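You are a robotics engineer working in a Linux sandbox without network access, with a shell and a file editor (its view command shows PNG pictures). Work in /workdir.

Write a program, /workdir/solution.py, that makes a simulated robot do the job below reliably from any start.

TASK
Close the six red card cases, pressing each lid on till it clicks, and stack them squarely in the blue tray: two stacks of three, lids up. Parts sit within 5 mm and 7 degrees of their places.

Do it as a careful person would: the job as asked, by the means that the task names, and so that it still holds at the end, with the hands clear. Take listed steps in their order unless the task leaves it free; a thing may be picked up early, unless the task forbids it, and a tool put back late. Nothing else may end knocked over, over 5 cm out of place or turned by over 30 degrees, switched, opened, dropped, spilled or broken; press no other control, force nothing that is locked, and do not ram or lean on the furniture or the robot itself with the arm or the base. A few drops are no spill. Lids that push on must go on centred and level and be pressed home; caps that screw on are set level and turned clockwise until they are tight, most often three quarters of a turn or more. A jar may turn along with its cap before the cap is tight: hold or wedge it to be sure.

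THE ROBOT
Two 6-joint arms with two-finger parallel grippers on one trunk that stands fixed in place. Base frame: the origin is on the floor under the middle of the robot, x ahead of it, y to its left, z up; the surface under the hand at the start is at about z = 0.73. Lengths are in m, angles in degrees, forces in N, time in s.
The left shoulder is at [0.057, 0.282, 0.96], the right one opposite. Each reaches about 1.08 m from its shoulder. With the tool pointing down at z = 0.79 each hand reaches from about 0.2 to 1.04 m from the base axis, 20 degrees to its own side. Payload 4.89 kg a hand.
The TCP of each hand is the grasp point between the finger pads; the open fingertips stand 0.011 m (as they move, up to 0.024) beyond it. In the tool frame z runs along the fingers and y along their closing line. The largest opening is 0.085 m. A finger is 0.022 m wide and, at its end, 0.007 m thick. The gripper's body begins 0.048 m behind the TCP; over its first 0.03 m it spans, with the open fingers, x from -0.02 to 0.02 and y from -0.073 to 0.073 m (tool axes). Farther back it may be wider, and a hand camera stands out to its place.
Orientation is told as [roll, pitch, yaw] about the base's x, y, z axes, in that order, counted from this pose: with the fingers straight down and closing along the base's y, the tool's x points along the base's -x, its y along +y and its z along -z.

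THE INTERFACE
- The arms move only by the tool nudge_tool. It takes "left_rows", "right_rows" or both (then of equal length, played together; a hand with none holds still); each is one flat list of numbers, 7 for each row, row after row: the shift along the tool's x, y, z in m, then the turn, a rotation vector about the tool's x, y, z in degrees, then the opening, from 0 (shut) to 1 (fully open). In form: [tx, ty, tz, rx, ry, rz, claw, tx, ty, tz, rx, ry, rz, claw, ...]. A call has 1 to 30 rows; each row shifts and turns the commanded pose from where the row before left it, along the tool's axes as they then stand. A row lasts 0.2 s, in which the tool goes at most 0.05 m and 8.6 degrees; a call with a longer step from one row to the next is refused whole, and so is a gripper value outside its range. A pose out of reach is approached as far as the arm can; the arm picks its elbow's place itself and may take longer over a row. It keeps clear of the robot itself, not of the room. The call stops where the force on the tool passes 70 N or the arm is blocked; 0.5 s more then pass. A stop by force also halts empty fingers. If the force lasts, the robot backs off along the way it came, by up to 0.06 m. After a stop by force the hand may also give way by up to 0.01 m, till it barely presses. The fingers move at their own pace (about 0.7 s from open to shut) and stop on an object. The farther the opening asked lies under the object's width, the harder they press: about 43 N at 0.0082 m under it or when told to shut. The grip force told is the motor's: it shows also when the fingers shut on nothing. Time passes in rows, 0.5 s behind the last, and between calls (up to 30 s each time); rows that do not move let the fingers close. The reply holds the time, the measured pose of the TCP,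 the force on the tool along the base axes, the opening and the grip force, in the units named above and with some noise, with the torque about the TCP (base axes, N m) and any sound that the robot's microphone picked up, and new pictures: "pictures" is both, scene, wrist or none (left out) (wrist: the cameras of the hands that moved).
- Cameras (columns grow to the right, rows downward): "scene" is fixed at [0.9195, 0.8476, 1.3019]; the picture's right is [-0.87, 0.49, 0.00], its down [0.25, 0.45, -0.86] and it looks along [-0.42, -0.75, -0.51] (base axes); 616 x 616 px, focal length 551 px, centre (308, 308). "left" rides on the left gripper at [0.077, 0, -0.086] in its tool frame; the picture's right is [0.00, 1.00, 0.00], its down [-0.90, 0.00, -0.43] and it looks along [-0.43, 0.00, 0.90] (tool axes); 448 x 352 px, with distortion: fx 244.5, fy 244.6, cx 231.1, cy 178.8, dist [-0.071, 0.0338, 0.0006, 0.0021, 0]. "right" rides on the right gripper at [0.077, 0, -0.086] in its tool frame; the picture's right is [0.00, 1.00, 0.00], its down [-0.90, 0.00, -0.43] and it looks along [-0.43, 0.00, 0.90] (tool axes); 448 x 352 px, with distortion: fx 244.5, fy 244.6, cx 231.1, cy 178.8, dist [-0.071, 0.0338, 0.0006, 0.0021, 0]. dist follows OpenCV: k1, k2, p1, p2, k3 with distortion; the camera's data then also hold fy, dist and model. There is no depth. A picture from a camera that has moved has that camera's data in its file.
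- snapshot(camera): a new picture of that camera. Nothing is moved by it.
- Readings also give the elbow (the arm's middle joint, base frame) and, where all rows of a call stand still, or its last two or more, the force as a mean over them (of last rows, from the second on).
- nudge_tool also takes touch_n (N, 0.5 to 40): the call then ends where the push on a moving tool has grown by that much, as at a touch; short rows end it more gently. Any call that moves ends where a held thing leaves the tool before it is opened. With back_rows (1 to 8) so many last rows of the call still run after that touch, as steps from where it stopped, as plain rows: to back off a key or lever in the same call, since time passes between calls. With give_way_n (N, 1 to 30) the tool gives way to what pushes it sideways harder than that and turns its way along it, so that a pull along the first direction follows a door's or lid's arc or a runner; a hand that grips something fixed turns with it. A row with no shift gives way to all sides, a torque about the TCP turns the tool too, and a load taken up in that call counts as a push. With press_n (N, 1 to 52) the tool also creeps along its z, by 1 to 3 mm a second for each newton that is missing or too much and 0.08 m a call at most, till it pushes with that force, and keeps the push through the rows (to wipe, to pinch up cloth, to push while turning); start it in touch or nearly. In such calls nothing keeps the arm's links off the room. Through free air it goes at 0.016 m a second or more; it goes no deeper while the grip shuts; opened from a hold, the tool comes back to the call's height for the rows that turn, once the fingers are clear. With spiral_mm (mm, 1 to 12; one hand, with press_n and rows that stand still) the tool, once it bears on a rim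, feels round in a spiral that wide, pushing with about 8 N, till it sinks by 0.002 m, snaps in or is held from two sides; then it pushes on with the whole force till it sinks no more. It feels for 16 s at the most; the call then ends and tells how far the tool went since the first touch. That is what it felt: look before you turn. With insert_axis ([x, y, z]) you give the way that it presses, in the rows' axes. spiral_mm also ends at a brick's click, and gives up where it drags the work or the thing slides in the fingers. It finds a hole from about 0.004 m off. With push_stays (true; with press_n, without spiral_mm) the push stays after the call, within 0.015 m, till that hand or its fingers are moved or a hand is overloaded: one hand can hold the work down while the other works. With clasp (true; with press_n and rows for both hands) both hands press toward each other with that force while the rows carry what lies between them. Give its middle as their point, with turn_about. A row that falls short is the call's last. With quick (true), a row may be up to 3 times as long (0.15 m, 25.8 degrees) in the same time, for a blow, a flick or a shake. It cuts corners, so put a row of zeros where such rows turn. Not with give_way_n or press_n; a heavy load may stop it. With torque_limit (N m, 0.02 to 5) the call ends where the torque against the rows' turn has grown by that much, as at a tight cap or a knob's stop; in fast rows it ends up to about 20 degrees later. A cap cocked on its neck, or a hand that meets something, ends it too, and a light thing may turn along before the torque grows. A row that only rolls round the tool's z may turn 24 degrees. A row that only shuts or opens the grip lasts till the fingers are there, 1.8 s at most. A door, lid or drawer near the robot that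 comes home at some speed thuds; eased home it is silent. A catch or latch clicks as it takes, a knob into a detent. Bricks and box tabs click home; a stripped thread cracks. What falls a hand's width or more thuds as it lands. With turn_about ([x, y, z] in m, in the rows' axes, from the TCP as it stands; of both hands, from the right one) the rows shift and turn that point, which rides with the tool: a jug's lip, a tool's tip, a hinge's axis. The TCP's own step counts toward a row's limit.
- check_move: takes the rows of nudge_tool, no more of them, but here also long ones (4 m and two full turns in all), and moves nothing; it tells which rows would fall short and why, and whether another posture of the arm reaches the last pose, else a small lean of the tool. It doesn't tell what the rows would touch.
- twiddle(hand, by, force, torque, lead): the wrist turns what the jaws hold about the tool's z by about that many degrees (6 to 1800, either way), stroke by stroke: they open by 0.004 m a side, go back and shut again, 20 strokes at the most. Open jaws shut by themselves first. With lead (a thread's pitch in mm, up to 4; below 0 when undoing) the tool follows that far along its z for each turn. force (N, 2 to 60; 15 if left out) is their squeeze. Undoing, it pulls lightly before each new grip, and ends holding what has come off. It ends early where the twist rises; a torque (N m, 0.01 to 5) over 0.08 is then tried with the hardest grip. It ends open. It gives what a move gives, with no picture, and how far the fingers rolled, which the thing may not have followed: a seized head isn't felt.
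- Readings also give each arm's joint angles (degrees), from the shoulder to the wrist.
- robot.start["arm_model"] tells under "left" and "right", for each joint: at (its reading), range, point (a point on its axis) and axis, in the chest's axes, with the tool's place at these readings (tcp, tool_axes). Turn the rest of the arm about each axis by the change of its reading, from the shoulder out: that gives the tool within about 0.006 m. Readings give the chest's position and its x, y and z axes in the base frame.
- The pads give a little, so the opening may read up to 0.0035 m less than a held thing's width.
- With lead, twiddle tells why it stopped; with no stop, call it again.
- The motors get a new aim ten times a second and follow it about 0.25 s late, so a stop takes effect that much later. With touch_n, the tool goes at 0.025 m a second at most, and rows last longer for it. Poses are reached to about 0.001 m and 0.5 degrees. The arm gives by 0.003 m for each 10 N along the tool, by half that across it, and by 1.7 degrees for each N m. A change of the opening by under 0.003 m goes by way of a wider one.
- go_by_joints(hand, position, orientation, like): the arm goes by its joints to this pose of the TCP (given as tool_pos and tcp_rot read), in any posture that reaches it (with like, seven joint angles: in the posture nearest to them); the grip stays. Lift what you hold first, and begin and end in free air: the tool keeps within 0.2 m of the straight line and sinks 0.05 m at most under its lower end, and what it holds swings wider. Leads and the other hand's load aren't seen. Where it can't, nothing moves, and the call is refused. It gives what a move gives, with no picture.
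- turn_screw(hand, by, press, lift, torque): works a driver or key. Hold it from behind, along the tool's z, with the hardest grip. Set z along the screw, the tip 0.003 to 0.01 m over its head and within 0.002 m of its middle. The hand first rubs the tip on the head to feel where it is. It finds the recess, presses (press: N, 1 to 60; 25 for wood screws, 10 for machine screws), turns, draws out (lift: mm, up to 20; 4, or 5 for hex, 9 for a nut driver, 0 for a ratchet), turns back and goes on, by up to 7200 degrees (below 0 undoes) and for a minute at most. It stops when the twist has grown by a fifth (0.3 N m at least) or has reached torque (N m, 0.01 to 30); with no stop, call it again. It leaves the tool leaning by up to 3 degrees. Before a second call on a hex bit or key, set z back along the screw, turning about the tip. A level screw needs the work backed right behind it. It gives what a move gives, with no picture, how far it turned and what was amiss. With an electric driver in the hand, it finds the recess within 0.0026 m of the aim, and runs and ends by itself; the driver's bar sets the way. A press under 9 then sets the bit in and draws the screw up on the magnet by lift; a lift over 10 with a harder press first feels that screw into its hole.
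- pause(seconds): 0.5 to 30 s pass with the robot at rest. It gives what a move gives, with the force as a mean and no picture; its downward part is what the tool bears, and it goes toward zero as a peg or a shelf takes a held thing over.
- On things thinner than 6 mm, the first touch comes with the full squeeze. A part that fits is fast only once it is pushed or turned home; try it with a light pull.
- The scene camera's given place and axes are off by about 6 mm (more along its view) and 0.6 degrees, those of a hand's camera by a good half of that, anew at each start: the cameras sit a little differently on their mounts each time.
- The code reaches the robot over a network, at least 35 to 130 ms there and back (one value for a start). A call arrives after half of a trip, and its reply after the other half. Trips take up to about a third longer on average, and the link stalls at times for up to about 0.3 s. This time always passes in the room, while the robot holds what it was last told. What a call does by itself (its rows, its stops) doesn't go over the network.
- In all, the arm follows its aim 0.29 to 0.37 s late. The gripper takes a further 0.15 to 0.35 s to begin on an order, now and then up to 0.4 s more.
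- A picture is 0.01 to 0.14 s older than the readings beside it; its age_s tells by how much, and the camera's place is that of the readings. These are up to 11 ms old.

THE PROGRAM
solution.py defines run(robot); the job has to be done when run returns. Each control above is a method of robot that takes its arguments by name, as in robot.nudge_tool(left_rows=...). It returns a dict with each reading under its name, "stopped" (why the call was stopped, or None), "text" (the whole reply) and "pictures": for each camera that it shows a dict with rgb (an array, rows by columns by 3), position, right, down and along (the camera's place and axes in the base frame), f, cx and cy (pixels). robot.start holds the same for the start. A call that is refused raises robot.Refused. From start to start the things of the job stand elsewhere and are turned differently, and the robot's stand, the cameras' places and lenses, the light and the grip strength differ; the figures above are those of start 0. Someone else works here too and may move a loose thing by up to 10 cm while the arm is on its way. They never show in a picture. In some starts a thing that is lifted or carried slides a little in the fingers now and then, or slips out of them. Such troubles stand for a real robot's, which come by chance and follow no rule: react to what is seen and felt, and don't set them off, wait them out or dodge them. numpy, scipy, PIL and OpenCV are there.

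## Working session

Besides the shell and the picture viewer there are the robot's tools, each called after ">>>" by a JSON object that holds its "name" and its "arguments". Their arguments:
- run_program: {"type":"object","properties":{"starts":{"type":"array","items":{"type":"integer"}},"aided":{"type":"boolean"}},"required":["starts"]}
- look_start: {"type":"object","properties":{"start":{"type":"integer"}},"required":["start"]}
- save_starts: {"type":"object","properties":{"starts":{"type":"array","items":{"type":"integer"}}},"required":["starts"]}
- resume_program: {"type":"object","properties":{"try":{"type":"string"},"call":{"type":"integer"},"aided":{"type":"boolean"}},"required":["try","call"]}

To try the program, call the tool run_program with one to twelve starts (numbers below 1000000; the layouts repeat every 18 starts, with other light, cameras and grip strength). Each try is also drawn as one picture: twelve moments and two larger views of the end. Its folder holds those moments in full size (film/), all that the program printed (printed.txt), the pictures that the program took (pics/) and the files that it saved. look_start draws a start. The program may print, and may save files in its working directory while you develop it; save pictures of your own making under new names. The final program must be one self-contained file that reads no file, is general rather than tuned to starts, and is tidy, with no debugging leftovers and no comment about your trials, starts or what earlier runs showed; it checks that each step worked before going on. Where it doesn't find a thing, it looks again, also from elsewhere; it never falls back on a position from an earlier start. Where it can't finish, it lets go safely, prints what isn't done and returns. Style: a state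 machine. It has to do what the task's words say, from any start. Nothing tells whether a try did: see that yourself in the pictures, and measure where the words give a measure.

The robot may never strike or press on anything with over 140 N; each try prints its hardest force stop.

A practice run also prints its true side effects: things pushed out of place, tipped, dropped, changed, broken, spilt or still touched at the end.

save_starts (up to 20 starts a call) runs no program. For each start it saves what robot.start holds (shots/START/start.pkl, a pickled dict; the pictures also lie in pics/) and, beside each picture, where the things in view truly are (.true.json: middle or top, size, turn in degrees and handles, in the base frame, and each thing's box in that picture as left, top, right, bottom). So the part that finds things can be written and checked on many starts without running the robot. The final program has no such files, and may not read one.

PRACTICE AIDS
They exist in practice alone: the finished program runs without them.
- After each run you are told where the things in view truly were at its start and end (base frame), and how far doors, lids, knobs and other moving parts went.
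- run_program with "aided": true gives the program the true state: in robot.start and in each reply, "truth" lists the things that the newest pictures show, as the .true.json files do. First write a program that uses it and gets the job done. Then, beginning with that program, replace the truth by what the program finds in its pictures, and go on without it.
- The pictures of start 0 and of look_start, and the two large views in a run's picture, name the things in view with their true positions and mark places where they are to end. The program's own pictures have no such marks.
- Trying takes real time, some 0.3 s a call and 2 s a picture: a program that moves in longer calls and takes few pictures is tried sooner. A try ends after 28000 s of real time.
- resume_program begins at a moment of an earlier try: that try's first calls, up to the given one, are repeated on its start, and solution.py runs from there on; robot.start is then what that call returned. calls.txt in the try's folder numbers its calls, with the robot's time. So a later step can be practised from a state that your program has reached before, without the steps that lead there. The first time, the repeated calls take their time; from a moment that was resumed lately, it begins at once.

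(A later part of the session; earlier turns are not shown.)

View /workdir/z.png

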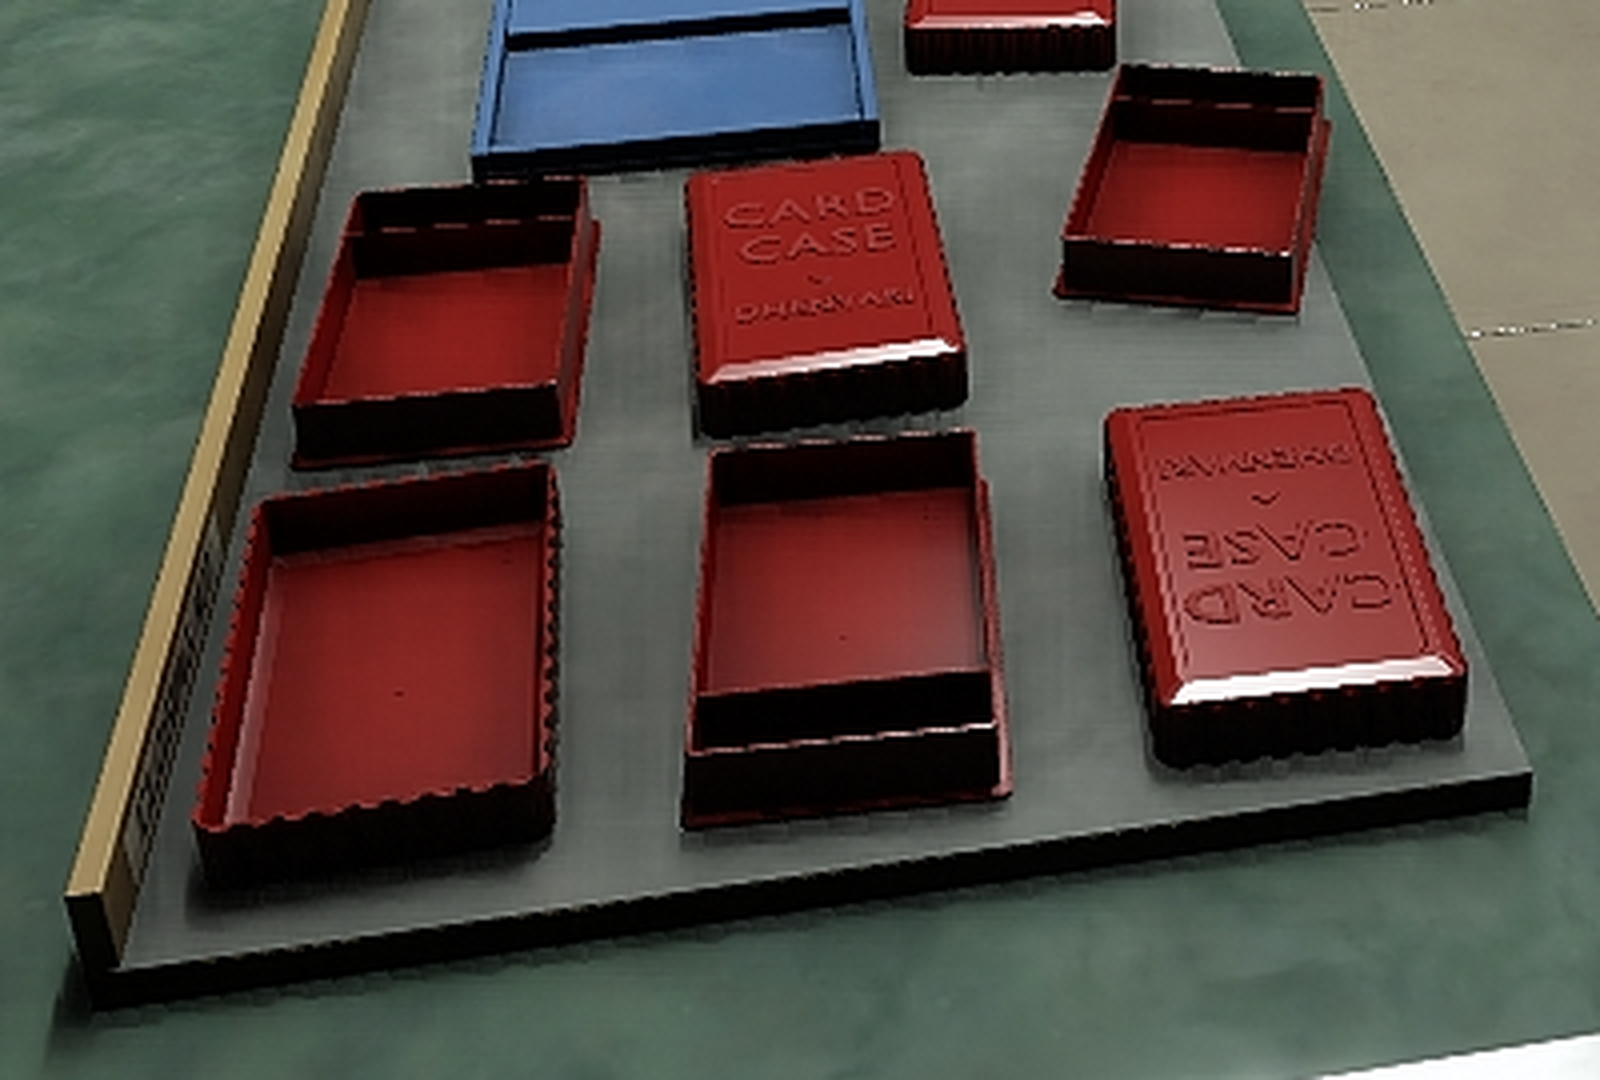

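View /workdir/w.png

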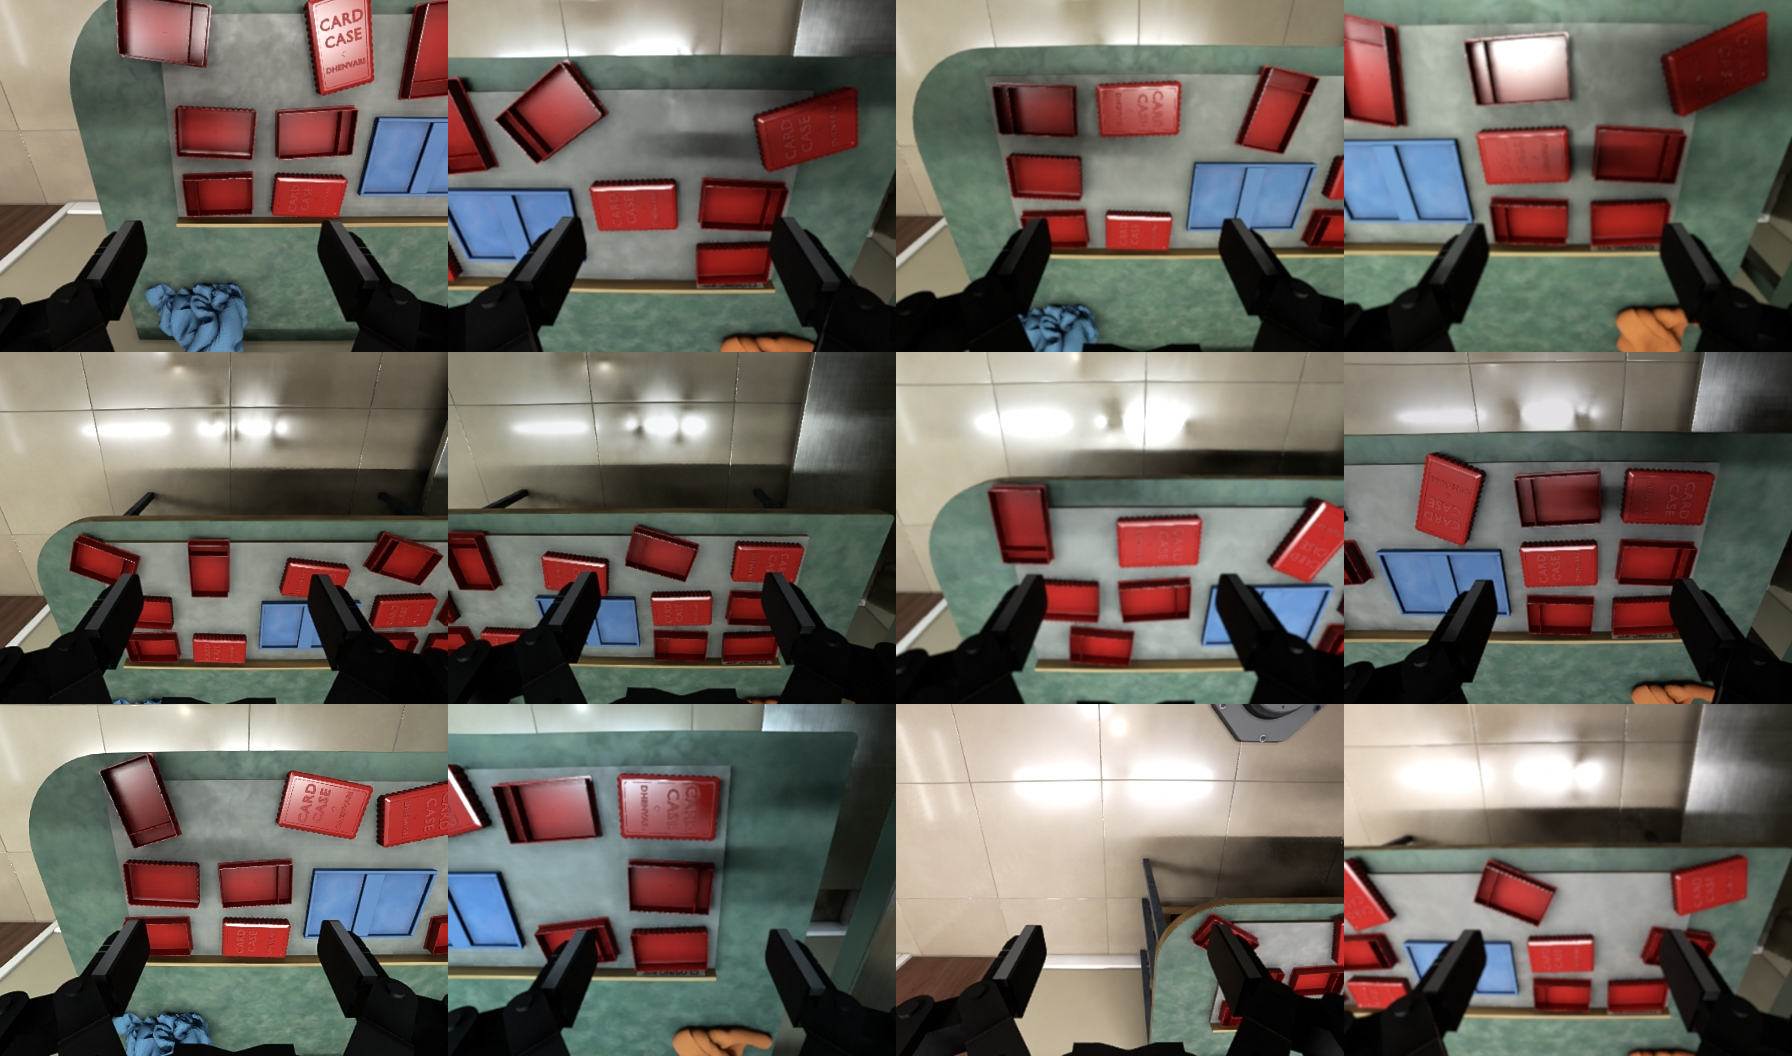

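View /workdir/runs/002_start4/pics/000_scene.png

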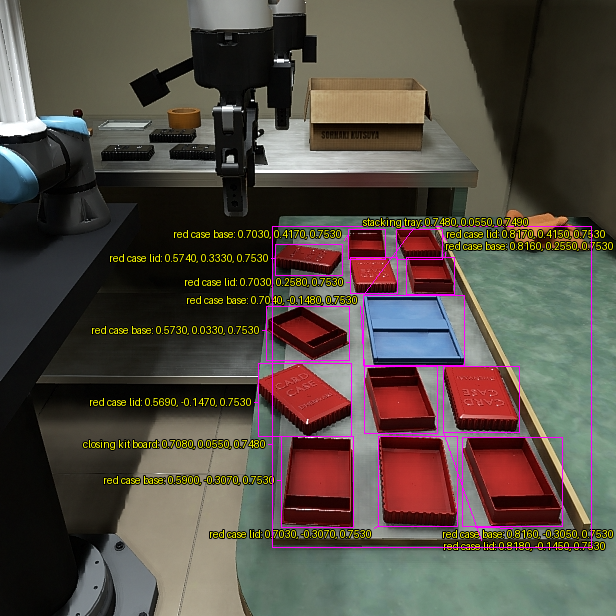

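```bash
mkdir -p /workdir/dev; cd /workdir; cat > dev/base0.py <<'EOF'
import math, pickle, time
import numpy as np
from scipy.spatial.transform import Rotation as Rot

R0 = np.diag([-1.0, 1.0, -1.0])
def rpy2R(r): return Rot.from_euler('xyz', r, degrees=True).as_matrix() @ R0
def R2rpy(R): return Rot.from_matrix(R @ R0).as_euler('xyz', degrees=True)
def Rz(a): return Rot.from_euler('z', a, degrees=True).as_matrix()
def Ry(a): return Rot.from_euler('y', a, degrees=True).as_matrix()
def Rx(a): return Rot.from_euler('x', a, degrees=True).as_matrix()
def down(yaw, tilt=0): return Rz(yaw) @ R0 @ Ry(tilt)

class Bot:
    def __init__(s, robot):
        s.r = robot; s.last = robot.start; s.log = []
        s.claw = {h: min(1.0, robot.start[h+'_opening']/0.085) for h in ('left','right')}
    def pose(s, h):
        return np.array(s.last[h+'_tool_pos']), rpy2R(s.last[h+'_tcp_rot'])
    def rows(s, h, p, R, claw=None, step=0.045, turn=8.0):
        p0, R0_ = s.pose(h)
        p = np.array(p, float)
        if claw is not None: s.claw[h] = claw
        rv = Rot.from_matrix(R0_.T @ R).as_rotvec(degrees=True)
        n = max(1, math.ceil(np.linalg.norm(p-p0)/step), math.ceil(np.linalg.norm(rv)/turn))
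        out = []
        for i in range(n):
            Ri = R0_ @ Rot.from_rotvec(rv*i/n, degrees=True).as_matrix()
            out.append(list(Ri.T @ (p-p0)/n) + list(rv/n) + [s.claw[h]])
        return out
    def send(s, h, rows, **kw):
        for i in range(0, len(rows), 30):
            s.last = s.r.nudge_tool(**{h+'_rows': [float(v) for r in rows[i:i+30] for v in r]}, **kw)
        return s.last
    def move(s, h, p, R, claw=None, step=0.045, turn=8.0, **kw):
        r = s.send(h, s.rows(h, p, R, claw, step, turn), **kw)
        q, Q = s.pose(h)
        print('move', h, 't', r['time'], 'pos', q, 'err mm', ((q-p)*1000).round(1), 'rot err', Rot.from_matrix(Q@R.T).as_rotvec(degrees=True).round(2), 'F', r[h+'_force'], 'T', r[h+'_wrist_torque'], 'open', r[h+'_opening'], r[h+'_gripper_force'], r['stopped'], r.get('sound'))
        return r
    def grip(s, h, c, **kw):
        s.claw[h] = c
        r = s.send(h, [[0,0,0,0,0,0,c]], **kw)
        print('grip', h, c, 't', r['time'], s.pose(h)[0], r[h+'_opening'], r[h+'_gripper_force'], 'F', r[h+'_force'], r['stopped'], r.get('sound'))
        return r
    def snap(s, cam, tag=''):
        r = s.r.snapshot(camera=cam)
        s.log.append((tag, cam, r, dict(s.last, pictures=None)))
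        return r
    def save(s):
        pickle.dump(s.log, open('log.pkl','wb'))
EOF
cat > dev/e1.py <<'EOF'
def run(robot):
    b = Bot(robot)
    print(robot.start['truth'])
    print([m for m in dir(robot) if not m.startswith('_')])
    h='left'
    r = b.snap('left','s')
    print({k:v for k,v in r.items() if k not in('pictures','truth')})
    things = dict(base=(0.753,0.417), lid=(0.753,0.258), ulid=(0.867,0.415), tray=(0.798,0.055))
    for name,(x,y) in things.items():
        for yaw,z,back in ((0,0.84,0.0),(90,0.84,0.0),(90,0.80,0.0),(-90,0.80,0.0),(0,0.79,0.0)):
            b.move(h,[x,y,z],down(yaw))
            r=b.move(h,[x,y,z],down(yaw))
            b.snap(h,name)
    print(r['text'])
    print(r.keys())
    print(robot.check_move(left_rows=[-0.3,0,0,0,0,0,1])['text'])
    b.save()
EOF
cat dev/base0.py dev/e1.py > solution.py
```

```text
(no output)
```

>>> {"name": "run_program", "arguments": {"starts": [13], "aided": true}}

```text
start 13: the program ran to its end; ended at 81 s after 62 calls; force stops 0; side effects: none; picture: runs/003_start13/film.png
truly, at the start (base frame, m): red case base middle [0.632, 0.198, 0.753], turned -107.0 degrees; red case base middle [0.753, 0.417, 0.753], turned 87.0 degrees; red case base middle [0.866, 0.255, 0.753], turned -92.0 degrees; red case base middle [0.64, -0.307, 0.753], turned -93.0 degrees; red case base middle [0.754, -0.148, 0.753], turned 94.0 degrees; red case base middle [0.866, -0.305, 0.753], turned -88.0 degrees; red case lid middle [0.627, 0.438, 0.753], turned -3.0 degrees; red case lid middle [0.753, 0.258, 0.753], turned 92.0 degrees; red case lid middle [0.867, 0.415, 0.753], turned -88.0 degrees; red case lid middle [0.639, -0.148, 0.753], turned -88.0 degrees; red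 case lid middle [0.753, -0.307, 0.753], turned -93.0 degrees; red case lid middle [0.868, -0.145, 0.753], turned 88.0 degrees; closing kit board middle [0.758, 0.055, 0.748], turned -90.0 degrees; stacking tray middle [0.798, 0.055, 0.749], turned -90.0 degrees
truly, at the end (base frame, m): red case base middle [0.632, 0.198, 0.753], turned -107.0 degrees; red case base middle [0.753, 0.417, 0.753], turned 87.0 degrees; red case base middle [0.866, 0.255, 0.753], turned -92.0 degrees; red case base middle [0.64, -0.307, 0.753], turned -93.0 degrees; red case base middle [0.754, -0.148, 0.753], turned 94.0 degrees; red case base middle [0.866, -0.305, 0.753], turned -88.0 degrees; red case lid middle [0.627, 0.438, 0.753], turned -3.0 degrees; red case lid middle [0.753, 0.258, 0.753], turned 92.0 degrees; red case lid middle [0.867, 0.415, 0.753], turned -88.0 degrees; red case lid middle [0.639, -0.148, 0.753], turned -88.0 degrees; red case lid middle [0.753, -0.307, 0.753], turned -93.0 degrees; red case lid middle [0.868, -0.145, 0.753], turned 88.0 degrees; stacking tray middle [0.798, 0.055, 0.749], turned -90.0 degrees; closing kit board middle [0.758, 0.055, 0.748], turned -90.0 degrees
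 open 0.0853 0.0 None None
move left t 67.9 pos [0.798  0.0547 0.8408] err mm [ 0.  -0.3  0.8] rot err [ 0.   0.  -0.2] F [0.1, 0.2, -0.7] T [-0.01, -0.01, 0.03] open 0.0853 0.0 None None
move left t 68.9 pos [0.7976 0.0564 0.7996] err mm [-0.4  1.4 -0.4] rot err [-0.   0.1  0.3] F [-0.2, -0.8, -0.4] T [-0.01, -0.01, 0.01] open 0.0853 0.0 None None
move left t 69.9 pos [0.7986 0.0544 0.8006] err mm [ 0.6 -0.6  0.6] rot err [ 0.   0.  -0.1] F [-0.7, -0.1, -0.1] T [0.0, 0.01, -0.01] open 0.0853 0.1 None None
move left t 75.3 pos [0.7986 0.0541 0.8002] err mm [ 0.6 -0.9  0.2] rot err [-0.   0.2  0.1] F [-0.1, 0.0, 0.2] T [0.01, -0.02, 0.0] open 0.0853 0.1 None None
move left t 76.2 pos [0.7974 0.0543 0.8   ] err mm [-0.6 -0.7  0. ] rot err [-0.   0.2  0.1] F [0.0, -0.8, -0.4] T [0.01, -0.02, -0.01] open 0.0853 0.1 None None
move left t 79.5 pos [0.7986 0.0559 0.791 ] err mm [0.6 0.9 1. ] rot err [ 0.2 -0.2 -0.2] F [-0.2, -0.8, 0.2] T [0.01, 0.0, -0.02] open 0.0853 0.0 None None
move left t 80.4 pos [0.7979 0.0548 0.7899] err mm [-0.1 -0.2 -0.1] rot err [-0.3 -0.   0.3] F [0.7, -0.5, 0.0] T [0.04, 0.02, -0.01] open 0.0853 0.0 None None
time: 80.4
left_tool_pos: [0.7979, 0.0548, 0.7899]
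left_tcp_rot: [-0.3, 0.0, 0.3]
left_force: [0.7, -0.5, 0.0]
left_wrist_torque: [0.04, 0.02, -0.01]
left_opening: 0.0853
left_gripper_force: 0.0
left_joint angles: [16.9, 56.6, 0.0, 57.8, 114.5, 89.7, 17.1]
left_elbow: [0.3999, 0.3093, 1.1951]
right_tool_pos: [0.5388, -0.1546, 1.0752]
right_tcp_rot: [0.0, 0.0, 0.0]
right_force: [-0.4, 0.7, 0.4]
right_wrist_torque: [-0.01, 0.0, 0.0]
right_opening: 0.0852
right_gripper_force: 0.1
right_joint angles: [14.8, 6.0, 0.0, 93.6, 99.6, 90.0, 14.8]
right_elbow: [0.0998, -0.4019, 1.3848]
left joints allow a turn about the tool's z of: [190.0, -150.0]
chest position: [0.0, -0.0001, 0.9601]
chest axes: [[1.0, 0.0, 0.0], [0.0, 1.0, 0.0], [0.0, 0.0, 1.0]]
dict_keys(['stopped', 'text', 'time', 'left_tool_pos', 'left_tcp_rot', 'left_force', 'left_wrist_torque', 'left_opening', 'left_gripper_force', 'left_joint angles', 'left_elbow', 'right_tool_pos', 'right_tcp_rot', 'right_force', 'right_wrist_torque', 'right_opening', 'right_gripper_force', 'right_joint angles', 'right_elbow', "left joints allow a turn about the tool's z of", 'chest position', 'chest axes', 'truth', 'pictures'])
left hand would fall short: row 1 (row 1: joint 3 at its end (1 is at the shoulder); short by 0.187 m and 0.0 degrees; no clear posture reaches the last pose from here)
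```

```bash
cd /workdir; ls runs/003_start13 runs/003_start13/pics | head -40; cut -c1-220 runs/003_start13/printed.txt | head -50; head -5 runs/003_start13/calls.txt | cut -c1-300; python3 -c "
import pickle,numpy as np
from PIL import Image
L=pickle.load(open('runs/003_start13/log.pkl','rb'))
W=Image.new('RGB',(448*5,352*4))
for i,(t,c,r,l) in enumerate(L[1:]):
    W.paste(Image.fromarray(r['pictures'][c]['rgb']),(448*(i%5),352*(i//5)))
W.save('w.png')
"
```

```text
runs/003_start13:
calls.txt
film
film.png
log.pkl
pics
printed.txt
solution.py

runs/003_start13/pics:
000_left.json
000_left.png
000_right.json
000_right.png
000_scene.json
000_scene.png
001_left.json
001_left.png
004_left.json
004_left.png
008_left.json
008_left.png
011_left.json
011_left.png
015_left.json
015_left.png
019_left.json
019_left.png
022_left.json
022_left.png
026_left.json
026_left.png
029_left.json
029_left.png
033_left.json
033_left.png
037_left.json
037_left.png
040_left.json
040_left.png
[{'name': 'red case base', 'centre': [0.632, 0.198, 0.753], 'size': [0.125, 0.08, 0.022], 'yaw': -107.0, 'tilt': 0, 'foot_top_z': [0.742, 0.764]}, {'name': 'red case base', 'centre': [0.753, 0.417, 0.753], 'size': [0.125
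['Refused', 'start']
{'stopped': None, 'text': 'taken', 'taken': ''}
move left t 1.9 pos [0.7532 0.4166 0.842 ] err mm [ 0.2 -0.4  2. ] rot err [-0.1  0.1  0. ] F [0.5, 0.4, 0.0] T [-0.01, 0.0, 0.02] open 0.0853 0.0 None None
move left t 2.9 pos [0.7535 0.4173 0.839 ] err mm [ 0.5  0.3 -1. ] rot err [0. 0. 0.] F [0.8, 0.3, 0.6] T [0.01, -0.01, 0.0] open 0.0853 0.1 None None
move left t 6.1 pos [0.7535 0.4175 0.8391] err mm [ 0.5  0.5 -0.9] rot err [0. 0. 0.] F [0.1, -0.2, 0.4] T [-0.03, -0.02, 0.05] open 0.0853 0.1 None None
move left t 7.1 pos [0.7521 0.4169 0.8401] err mm [-0.9 -0.1  0.1] rot err [0. 0. 0.] F [0.7, -0.1, -0.2] T [-0.03, 0.0, -0.02] open 0.0853 0.1 None None
move left t 8.1 pos [0.7539 0.416  0.8002] err mm [ 0.9 -1.   0.2] rot err [0.  0.1 0. ] F [0.7, 0.0, -0.5] T [0.02, 0.01, 0.03] open 0.0853 0.1 None None
move left t 9.0 pos [0.7536 0.4173 0.8   ] err mm [0.6 0.3 0. ] rot err [0. 0. 0.] F [0.8, -0.4, 1.7] T [-0.01, -0.01, 0.0] open 0.0853 0.0 None None
move left t 14.5 pos [0.7523 0.4182 0.7996] err mm [-0.7  1.2 -0.4] rot err [-0.2 -0.1 -0.1] F [0.3, -0.4, 0.4] T [0.03, 0.01, 0.01] open 0.0853 0.2 None None
move left t 15.4 pos [0.7529 0.4168 0.7995] err mm [-0.1 -0.2 -0.5] rot err [ 0.3 -0.3 -0.1] F [0.4, 0.1, -0.1] T [0.02, -0.02, 0.01] open 0.0853 0.1 None None
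move left t 18.7 pos [0.7525 0.4167 0.791 ] err mm [-0.5 -0.3  1. ] rot err [-0.2  0.2  0.1] F [-0.5, 0.2, -0.3] T [0.02, 0.0, -0.01] open 0.0853 0.0 None None
move left t 19.6 pos [0.7537 0.4165 0.7905] err mm [ 0.7 -0.5  0.5] rot err [0.3 0.  0. ] F [0.0, 0.4, -0.6] T [0.0, -0.01, 0.0] open 0.0853 0.1 None None
move left t 22.2 pos [0.753  0.2594 0.8398] err mm [ 0.   1.4 -0.2] rot err [-0.1  0.2  0. ] F [0.4, -0.1, 0.1] T [0.0, 0.01, 0.05] open 0.0853 0.2 None None
move left t 24.1 pos [0.7527 0.2586 0.8399] err mm [-0.3  0.6 -0.1] rot err [-0.1  0.2  0. ] F [0.9, -0.1, 0.1] T [-0.01, 0.01, 0.01] open 0.0853 0.0 None None
move left t 27.3 pos [0.7528 0.2565 0.8393] err mm [-0.2 -1.5 -0.7] rot err [ 0.1 -0.2 -0. ] F [0.3, -0.2, -0.4] T [0.0, 0.04, -0.02] open 0.0853 0.0 None None
move left t 28.2 pos [0.7537 0.2579 0.84  ] err mm [ 0.7 -0.1  0. ] rot err [ 0.1 -0.2 -0.1] F [0.7, -1.4, 0.1] T [-0.02, 0.02, 0.0] open 0.0853 0.0 None None
move left t 29.3 pos [0.7518 0.2595 0.7996] err mm [-1.2  1.5 -0.4] rot err [ 0.1 -0.2 -0.1] F [1.1, 0.1, -0.5] T [-0.02, 0.0, -0.02] open 0.0853 0.0 None None
move left t 30.2 pos [0.753  0.2579 0.8005] err mm [ 0.  -0.1  0.5] rot err [-0.4 -0.   0.4] F [-0.9, 0.6, -0.2] T [-0.01, -0.02, 0.0] open 0.0853 0.0 None None
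move left t 33.3 pos [0.7542 0.2583 0.8008] err mm [1.2 0.3 0.8] rot err [ 7.00e-02 -8.00e-02 -9.69e+01] F [-0.3, -0.4, 0.9] T [0.0, -0.02, -0.01] open 0.0853 0.1 None None
move left t 34.2 pos [0.7545 0.2589 0.8009] err mm [1.5 0.9 0.9] rot err [ 7.0e-02 -8.0e-02 -9.7e+01] F [-0.3, 0.6, 0.4] T [-0.03, 0.01, 0.02] open 0.0853 0.0 None None
move left t 39.4 pos [0.7524 0.2577 0.7895] err mm [-0.6 -0.3 -0.5] rot err [-0.3  0.3  0.4] F [-0.5, -0.3, -0.1] T [0.0, 0.01, 0.0] open 0.0853 0.0 None None
move left t 40.4 pos [0.7522 0.2573 0.7904] err mm [-0.8 -0.7  0.4] rot err [-0.1 -0.3 -0.1] F [0.5, 0.4, -0.5] T [0.0, -0.01, 0.02] open 0.0853 0.0 None None
move left t 42.2 pos [0.8683 0.4171 0.8431] err mm [1.3 2.1 3.1] rot err [ 0.   0.2 -0.2] F [-0.1, 1.2, 0.2] T [-0.02, -0.01, -0.01] open 0.0853 0.0 None None
move left t 43.2 pos [0.8676 0.414  0.8388] err mm [ 0.6 -1.  -1.2] rot err [0.1 0.2 0.3] F [0.1, 0.3, 0.6] T [0.01, 0.01, 0.0] open 0.0853 0.1 None None
move left t 46.4 pos [0.8665 0.4139 0.838 ] err mm [-0.5 -1.1 -2. ] rot err [-0.  -0.4 -0.1] F [-0.9, -0.2, 0.8] T [-0.05, 0.02, -0.01] open 0.0853 0.0 None None
move left t 47.4 pos [0.8661 0.4155 0.84  ] err mm [-0.9  0.5  0. ] rot err [ 0.2  0.1 -0.1] F [0.3, -0.9, -0.3] T [0.03, -0.01, 0.03] open 0.0853 0.1 None None
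move left t 48.4 pos [0.8668 0.4149 0.8006] err mm [-0.2 -0.1  0.6] rot err [-0.4 -0.1  0.4] F [0.0, 0.4, -0.6] T [0.0, -0.04, 0.01] open 0.0853 0.0 None None
move left t 49.3 pos [0.8683 0.4152 0.7996] err mm [ 1.3  0.2 -0.4] rot err [ 0.2  0.1 -0.1] F [0.3, 0.8, 0.2] T [-0.04, -0.01, 0.0] open 0.0853 0.0 None None
move left t 54.8 pos [0.8654 0.4145 0.7989] err mm [-1.6 -0.5 -1.1] rot err [-0.1 -0.1  0. ] F [-0.1, -0.2, 0.6] T [-0.02, -0.01, -0.02] open 0.0853 0.1 None None
move left t 55.7 pos [0.8674 0.4158 0.7999] err mm [ 0.4  0.8 -0.1] rot err [-0.1 -0.1  0.1] F [-0.1, 0.8, -0.7] T [-0.03, 0.02, 0.02] open 0.0853 0.0 None None
move left t 58.9 pos [0.8667 0.4141 0.7907] err mm [-0.3 -0.9  0.7] rot err [ 0.   0.2 -0.1] F [-0.6, 0.3, -0.5] T [0.0, -0.01, 0.01] open 0.0853 0.0 None None
move left t 59.9 pos [0.8672 0.4149 0.7908] err mm [ 0.2 -0.1  0.8] rot err [ 0.   0.2 -0.1] F [0.2, 1.0, 0.2] T [-0.01, 0.0, -0.03] open 0.0853 0.0 None None
move left t 62.8 pos [0.7967 0.0541 0.8376] err mm [-1.3 -0.9 -2.4] rot err [ 0.2 -0.2  0. ] F [0.2, -0.8, -0.4] T [-0.01, -0.03, -0.04] open 0.0853 0.1 None None
move left t 63.7 pos [0.7984 0.0556 0.8396] err mm [ 0.4  0.6 -0.4] rot err [ 0.1 -0.2  0. ] F [-0.9, 1.4, 0.7] T [-0.05, -0.03, 0.01] open 0.0853 0.0 None None
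move left t 66.9 pos [0.7984 0.0554 0.8395] err mm [ 0.4  0.4 -0.5] rot err [ 0.   0.  -0.1] F [0.7, -0.3, 0.6] T [0.0, 0.0, 0.04] open 0.0853 0.0 None None
move left t 67.9 pos [0.798  0.0547 0.8408] err mm [ 0.  -0.3  0.8] rot err [ 0.   0.  -0.2] F [0.1, 0.2, -0.7] T [-0.01, -0.01, 0.03] open 0.0853 0.0 None None
move left t 68.9 pos [0.7976 0.0564 0.7996] err mm [-0.4  1.4 -0.4] rot err [-0.   0.1  0.3] F [-0.2, -0.8, -0.4] T [-0.01, -0.01, 0.01] open 0.0853 0.0 None None
move left t 69.9 pos [0.7986 0.0544 0.8006] err mm [ 0.6 -0.6  0.6] rot err [ 0.   0.  -0.1] F [-0.7, -0.1, -0.1] T [0.0, 0.01, -0.01] open 0.0853 0.1 None None
move left t 75.3 pos [0.7986 0.0541 0.8002] err mm [ 0.6 -0.9  0.2] rot err [-0.   0.2  0.1] F [-0.1, 0.0, 0.2] T [0.01, -0.02, 0.0] open 0.0853 0.1 None None
move left t 76.2 pos [0.7974 0.0543 0.8   ] err mm [-0.6 -0.7  0. ] rot err [-0.   0.2  0.1] F [0.0, -0.8, -0.4] T [0.01, -0.02, -0.01] open 0.0853 0.1 None None
move left t 79.5 pos [0.7986 0.0559 0.791 ] err mm [0.6 0.9 1. ] rot err [ 0.2 -0.2 -0.2] F [-0.2, -0.8, 0.2] T [0.01, 0.0, -0.02] open 0.0853 0.0 None None
move left t 80.4 pos [0.7979 0.0548 0.7899] err mm [-0.1 -0.2 -0.1] rot err [-0.3 -0.   0.3] F [0.7, -0.5, 0.0] T [0.04, 0.02, -0.01] open 0.0853 0.0 None None
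time: 80.4
left_tool_pos: [0.7979, 0.0548, 0.7899]
left_tcp_rot: [-0.3, 0.0, 0.3]
left_force: [0.7, -0.5, 0.0]
left_wrist_torque: [0.04, 0.02, -0.01]
left_opening: 0.0853
left_gripper_force: 0.0
1 0.1 s snapshot
2 1.9 s nudge_tool
3 2.9 s nudge_tool
4 2.9 s snapshot
5 6.1 s nudge_tool
```

View /workdir/w.png

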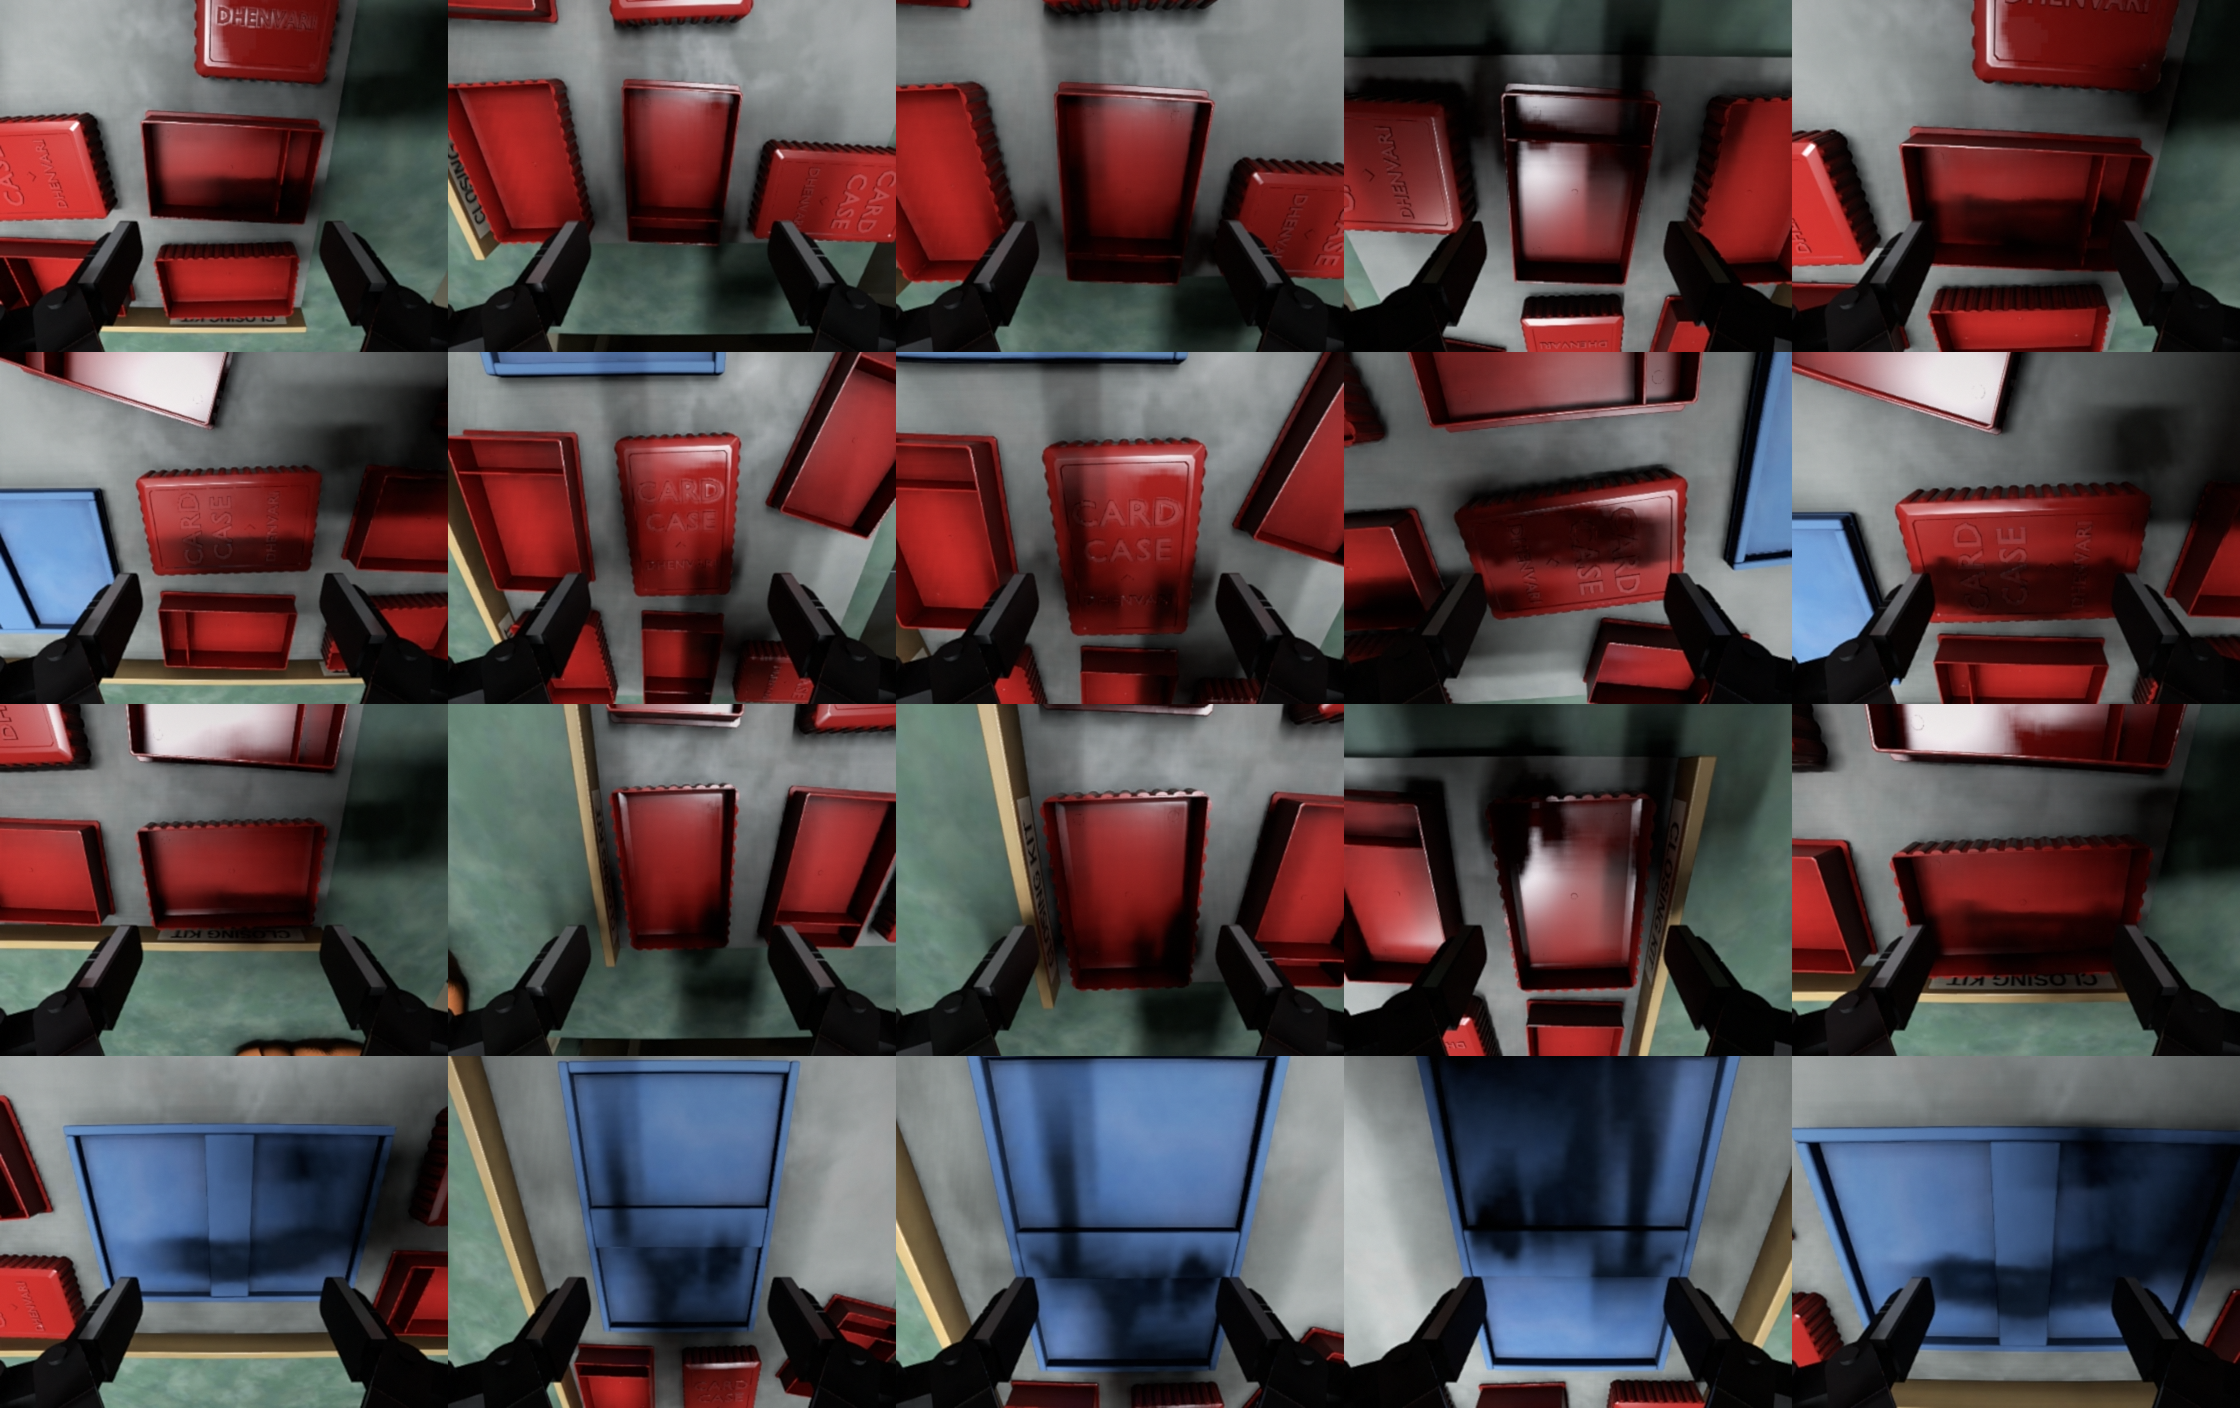

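```bash
cd /workdir; cat > dev/e2.py <<'EOF'
def tr(r, x, y):
    for t in r['truth']:
        if 'case' in t['name'] and math.hypot(t['centre'][0]-x, t['centre'][1]-y) < 0.04: print('   TRUE', {k:v for k,v in t.items() if k!='size'})
def run(robot):
    b = Bot(robot)
    h='left'
    b.move(h,[0.753,0.258,0.80],down(92))
    def raw(rows, **kw):
        r=b.send(h,rows,**kw); print('raw',np.round(np.sum(rows,0)[:6]*[1000,1000,1000,1,1,1],2),len(rows),kw,'t',r['time'],r[h+'_tool_pos'],r[h+'_tcp_rot'],r[h+'_force'],r[h+'_wrist_torque'],r[h+'_opening'],r['stopped'],[l for l in r['text'].split('\n') if not l.startswith(('left','right','chest','time'))]); return r
    for i in range(3): raw([[0,0,0,0,0,0,1]])
    for i in range(2):
        r=robot.pause(seconds=0.5); print('pause',r[h+'_tool_pos'],r[h+'_tcp_rot'])
    for i in range(5): raw([[0.0003,0,0,0,0,0,1]])
    for i in range(5): raw([[-0.0003,0,0,0,0,0,1]]+[[0,0,0,0,0,0,1]]*3)
    for i in range(4): raw([[0,0,0.002,0,0,0,1]])
    b.move(h,[0.753,0.258,0.79],down(92))
    b.snap(h,'pre')
    b.move(h,[0.753,0.258,0.762],down(92),step=0.01)
    b.snap(h,'at')
    b.grip(h,0)
    r=b.snap(h,'held'); tr(r,0.753,0.258)
    b.move(h,[0.753,0.258,0.82],down(92))
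    r=b.snap(h,'lifted'); tr(r,0.753,0.258)
    b.move(h,[0.753,0.417,0.82],down(87))
    b.move(h,[0.753,0.417,0.79],down(87))
    r=b.snap(h,'above'); tr(r,0.753,0.417)
    b.snap('scene','above')
    raw([[0,0,0.002,0,0,0,0]]*15,touch_n=4)
    r=b.snap(h,'touch'); tr(r,0.753,0.417)
    for i in range(3):
        r=raw([[0,0,0.001,0,0,0,0]]*15,touch_n=10)
        r=b.snap(h,'touch'); tr(r,0.753,0.417)
    raw([[0,0,0,0,0,0,0]]*10,press_n=40)
    r=b.snap(h,'pressed'); tr(r,0.753,0.417)
    b.grip(h,1)
    b.move(h,[0.753,0.417,0.82],down(87))
    r=b.snap(h,'done'); tr(r,0.753,0.417)
    b.move(h,[0.753,0.417,0.80],down(0))
    r=b.snap(h,'done'); tr(r,0.753,0.417)
    b.save()
EOF
cat dev/base0.py dev/e2.py > solution.py
```

```text
(no output)
```

>>> {"name": "run_program", "arguments": {"starts": [13], "aided": true}}

```text
start 13: the program ran to its end; ended at 50 s after 47 calls; force stops 0; side effects: none; picture: runs/004_start13/film.png
truly, at the start (base frame, m): red case base middle [0.632, 0.198, 0.753], turned -107.0 degrees; red case base middle [0.753, 0.417, 0.753], turned 87.0 degrees; red case base middle [0.866, 0.255, 0.753], turned -92.0 degrees; red case base middle [0.64, -0.307, 0.753], turned -93.0 degrees; red case base middle [0.754, -0.148, 0.753], turned 94.0 degrees; red case base middle [0.866, -0.305, 0.753], turned -88.0 degrees; red case lid middle [0.627, 0.438, 0.753], turned -3.0 degrees; red case lid middle [0.753, 0.258, 0.753], turned 92.0 degrees; red case lid middle [0.867, 0.415, 0.753], turned -88.0 degrees; red case lid middle [0.639, -0.148, 0.753], turned -88.0 degrees; red case lid middle [0.753, -0.307, 0.753], turned -93.0 degrees; red case lid middle [0.868, -0.145, 0.753], turned 88.0 degrees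; closing kit board middle [0.758, 0.055, 0.748], turned -90.0 degrees; stacking tray middle [0.798, 0.055, 0.749], turned -90.0 degrees
truly, at the end (base frame, m): red case base middle [0.632, 0.198, 0.753], turned -107.0 degrees; red case base middle [0.751, 0.417, 0.753], turned 87.0 degrees; red case base middle [0.866, 0.255, 0.753], turned -92.0 degrees; red case base middle [0.64, -0.307, 0.753], turned -93.0 degrees; red case base middle [0.754, -0.148, 0.753], turned 94.0 degrees; red case base middle [0.866, -0.305, 0.753], turned -88.0 degrees; red case lid middle [0.627, 0.438, 0.753], turned -3.0 degrees; red case lid middle [0.751, 0.417, 0.756], turned 87.0 degrees; red case lid middle [0.867, 0.415, 0.753], turned -88.0 degrees; red case lid middle [0.639, -0.148, 0.753], turned -88.0 degrees; red case lid middle [0.753, -0.307, 0.753], turned -93.0 degrees; red case lid middle [0.868, -0.145, 0.753], turned 88.0 degrees; closing kit board middle [0.758, 0.055, 0.748], turned -90.0 degrees; stacking tray middle [0.798, 0.055, 0.749], turned -90.0 degrees; orange polishing cloth middle [1.166, 0.501, 0.751]
 by as much as was asked; the commanded pose now lies on the row's line, as far along as the tool got ["stopped in row 7 (left hand): the force on the tool changed by as much as was asked; the commanded pose now lies on the row's line, as far along as the tool got"]
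   TRUE {'name': 'red case base', 'centre': [0.753, 0.417, 0.753], 'yaw': 87.0, 'tilt': 0, 'foot_top_z': [0.742, 0.765]}
   TRUE {'name': 'red case lid', 'centre': [0.751, 0.418, 0.776], 'yaw': 87.0, 'tilt': 0, 'foot_top_z': [0.764, 0.787]}
raw [ 0.  0. 15.  0.  0.  0.] 15 {'touch_n': 10} t 40.6 [0.7509, 0.4178, 0.7858] [0.0, 0.3, 87.3] [-0.7, 0.1, 2.4] [-0.07, -0.1, 0.02] 0.0801 stopped in row 7 (left hand): the force on the tool changed by as much as was asked; the commanded pose now lies on the row's line, as far along as the tool got ["stopped in row 7 (left hand): the force on the tool changed by as much as was asked; the commanded pose now lies on the row's line, as far along as the tool got"]
   TRUE {'name': 'red case base', 'centre': [0.753, 0.417, 0.753], 'yaw': 87.0, 'tilt': 0, 'foot_top_z': [0.742, 0.765]}
   TRUE {'name': 'red case lid', 'centre': [0.751, 0.418, 0.776], 'yaw': 87.0, 'tilt': 0, 'foot_top_z': [0.764, 0.787]}
raw [0 0 0 0 0 0] 10 {'press_n': 40} t 43.5 [0.7514, 0.4172, 0.755] [0.0, 0.0, 87.3] [-5.5, -0.6, 32.3] [-0.04, -0.79, 0.07] 0.0801 None ['heard: snap']
   TRUE {'name': 'red case base', 'centre': [0.751, 0.417, 0.753], 'yaw': 87.0, 'tilt': 0, 'foot_top_z': [0.742, 0.764]}
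   TRUE {'name': 'red case lid', 'centre': [0.751, 0.417, 0.756], 'yaw': 87.0, 'tilt': 0, 'foot_top_z': [0.745, 0.767]}
grip left 1 t 45.7 [0.7516 0.4172 0.7552] 0.0853 0.0 F [0.1, 0.4, -0.1] None None
move left t 46.9 pos [0.7508 0.4172 0.8048] err mm [ -2.2   0.2 -15.2] rot err [-0.01 -0.1  -0.3 ] F [-0.9, 0.2, -0.2] T [0.0, 0.0, 0.0] open 0.0853 0.0 None None
   TRUE {'name': 'red case base', 'centre': [0.751, 0.417, 0.753], 'yaw': 87.0, 'tilt': 0, 'foot_top_z': [0.742, 0.764]}
   TRUE {'name': 'red case lid', 'centre': [0.751, 0.417, 0.756], 'yaw': 87.0, 'tilt': 0, 'foot_top_z': [0.745, 0.767]}
move left t 49.9 pos [0.7535 0.4164 0.8002] err mm [ 0.5 -0.6  0.2] rot err [-0.1 -0.   0.1] F [-0.9, -0.4, -0.2] T [-0.02, 0.0, -0.03] open 0.0853 0.0 None None
   TRUE {'name': 'red case base', 'centre': [0.751, 0.417, 0.753], 'yaw': 87.0, 'tilt': 0, 'foot_top_z': [0.742, 0.764]}
   TRUE {'name': 'red case lid', 'centre': [0.751, 0.417, 0.756], 'yaw': 87.0, 'tilt': 0, 'foot_top_z': [0.745, 0.767]}
```

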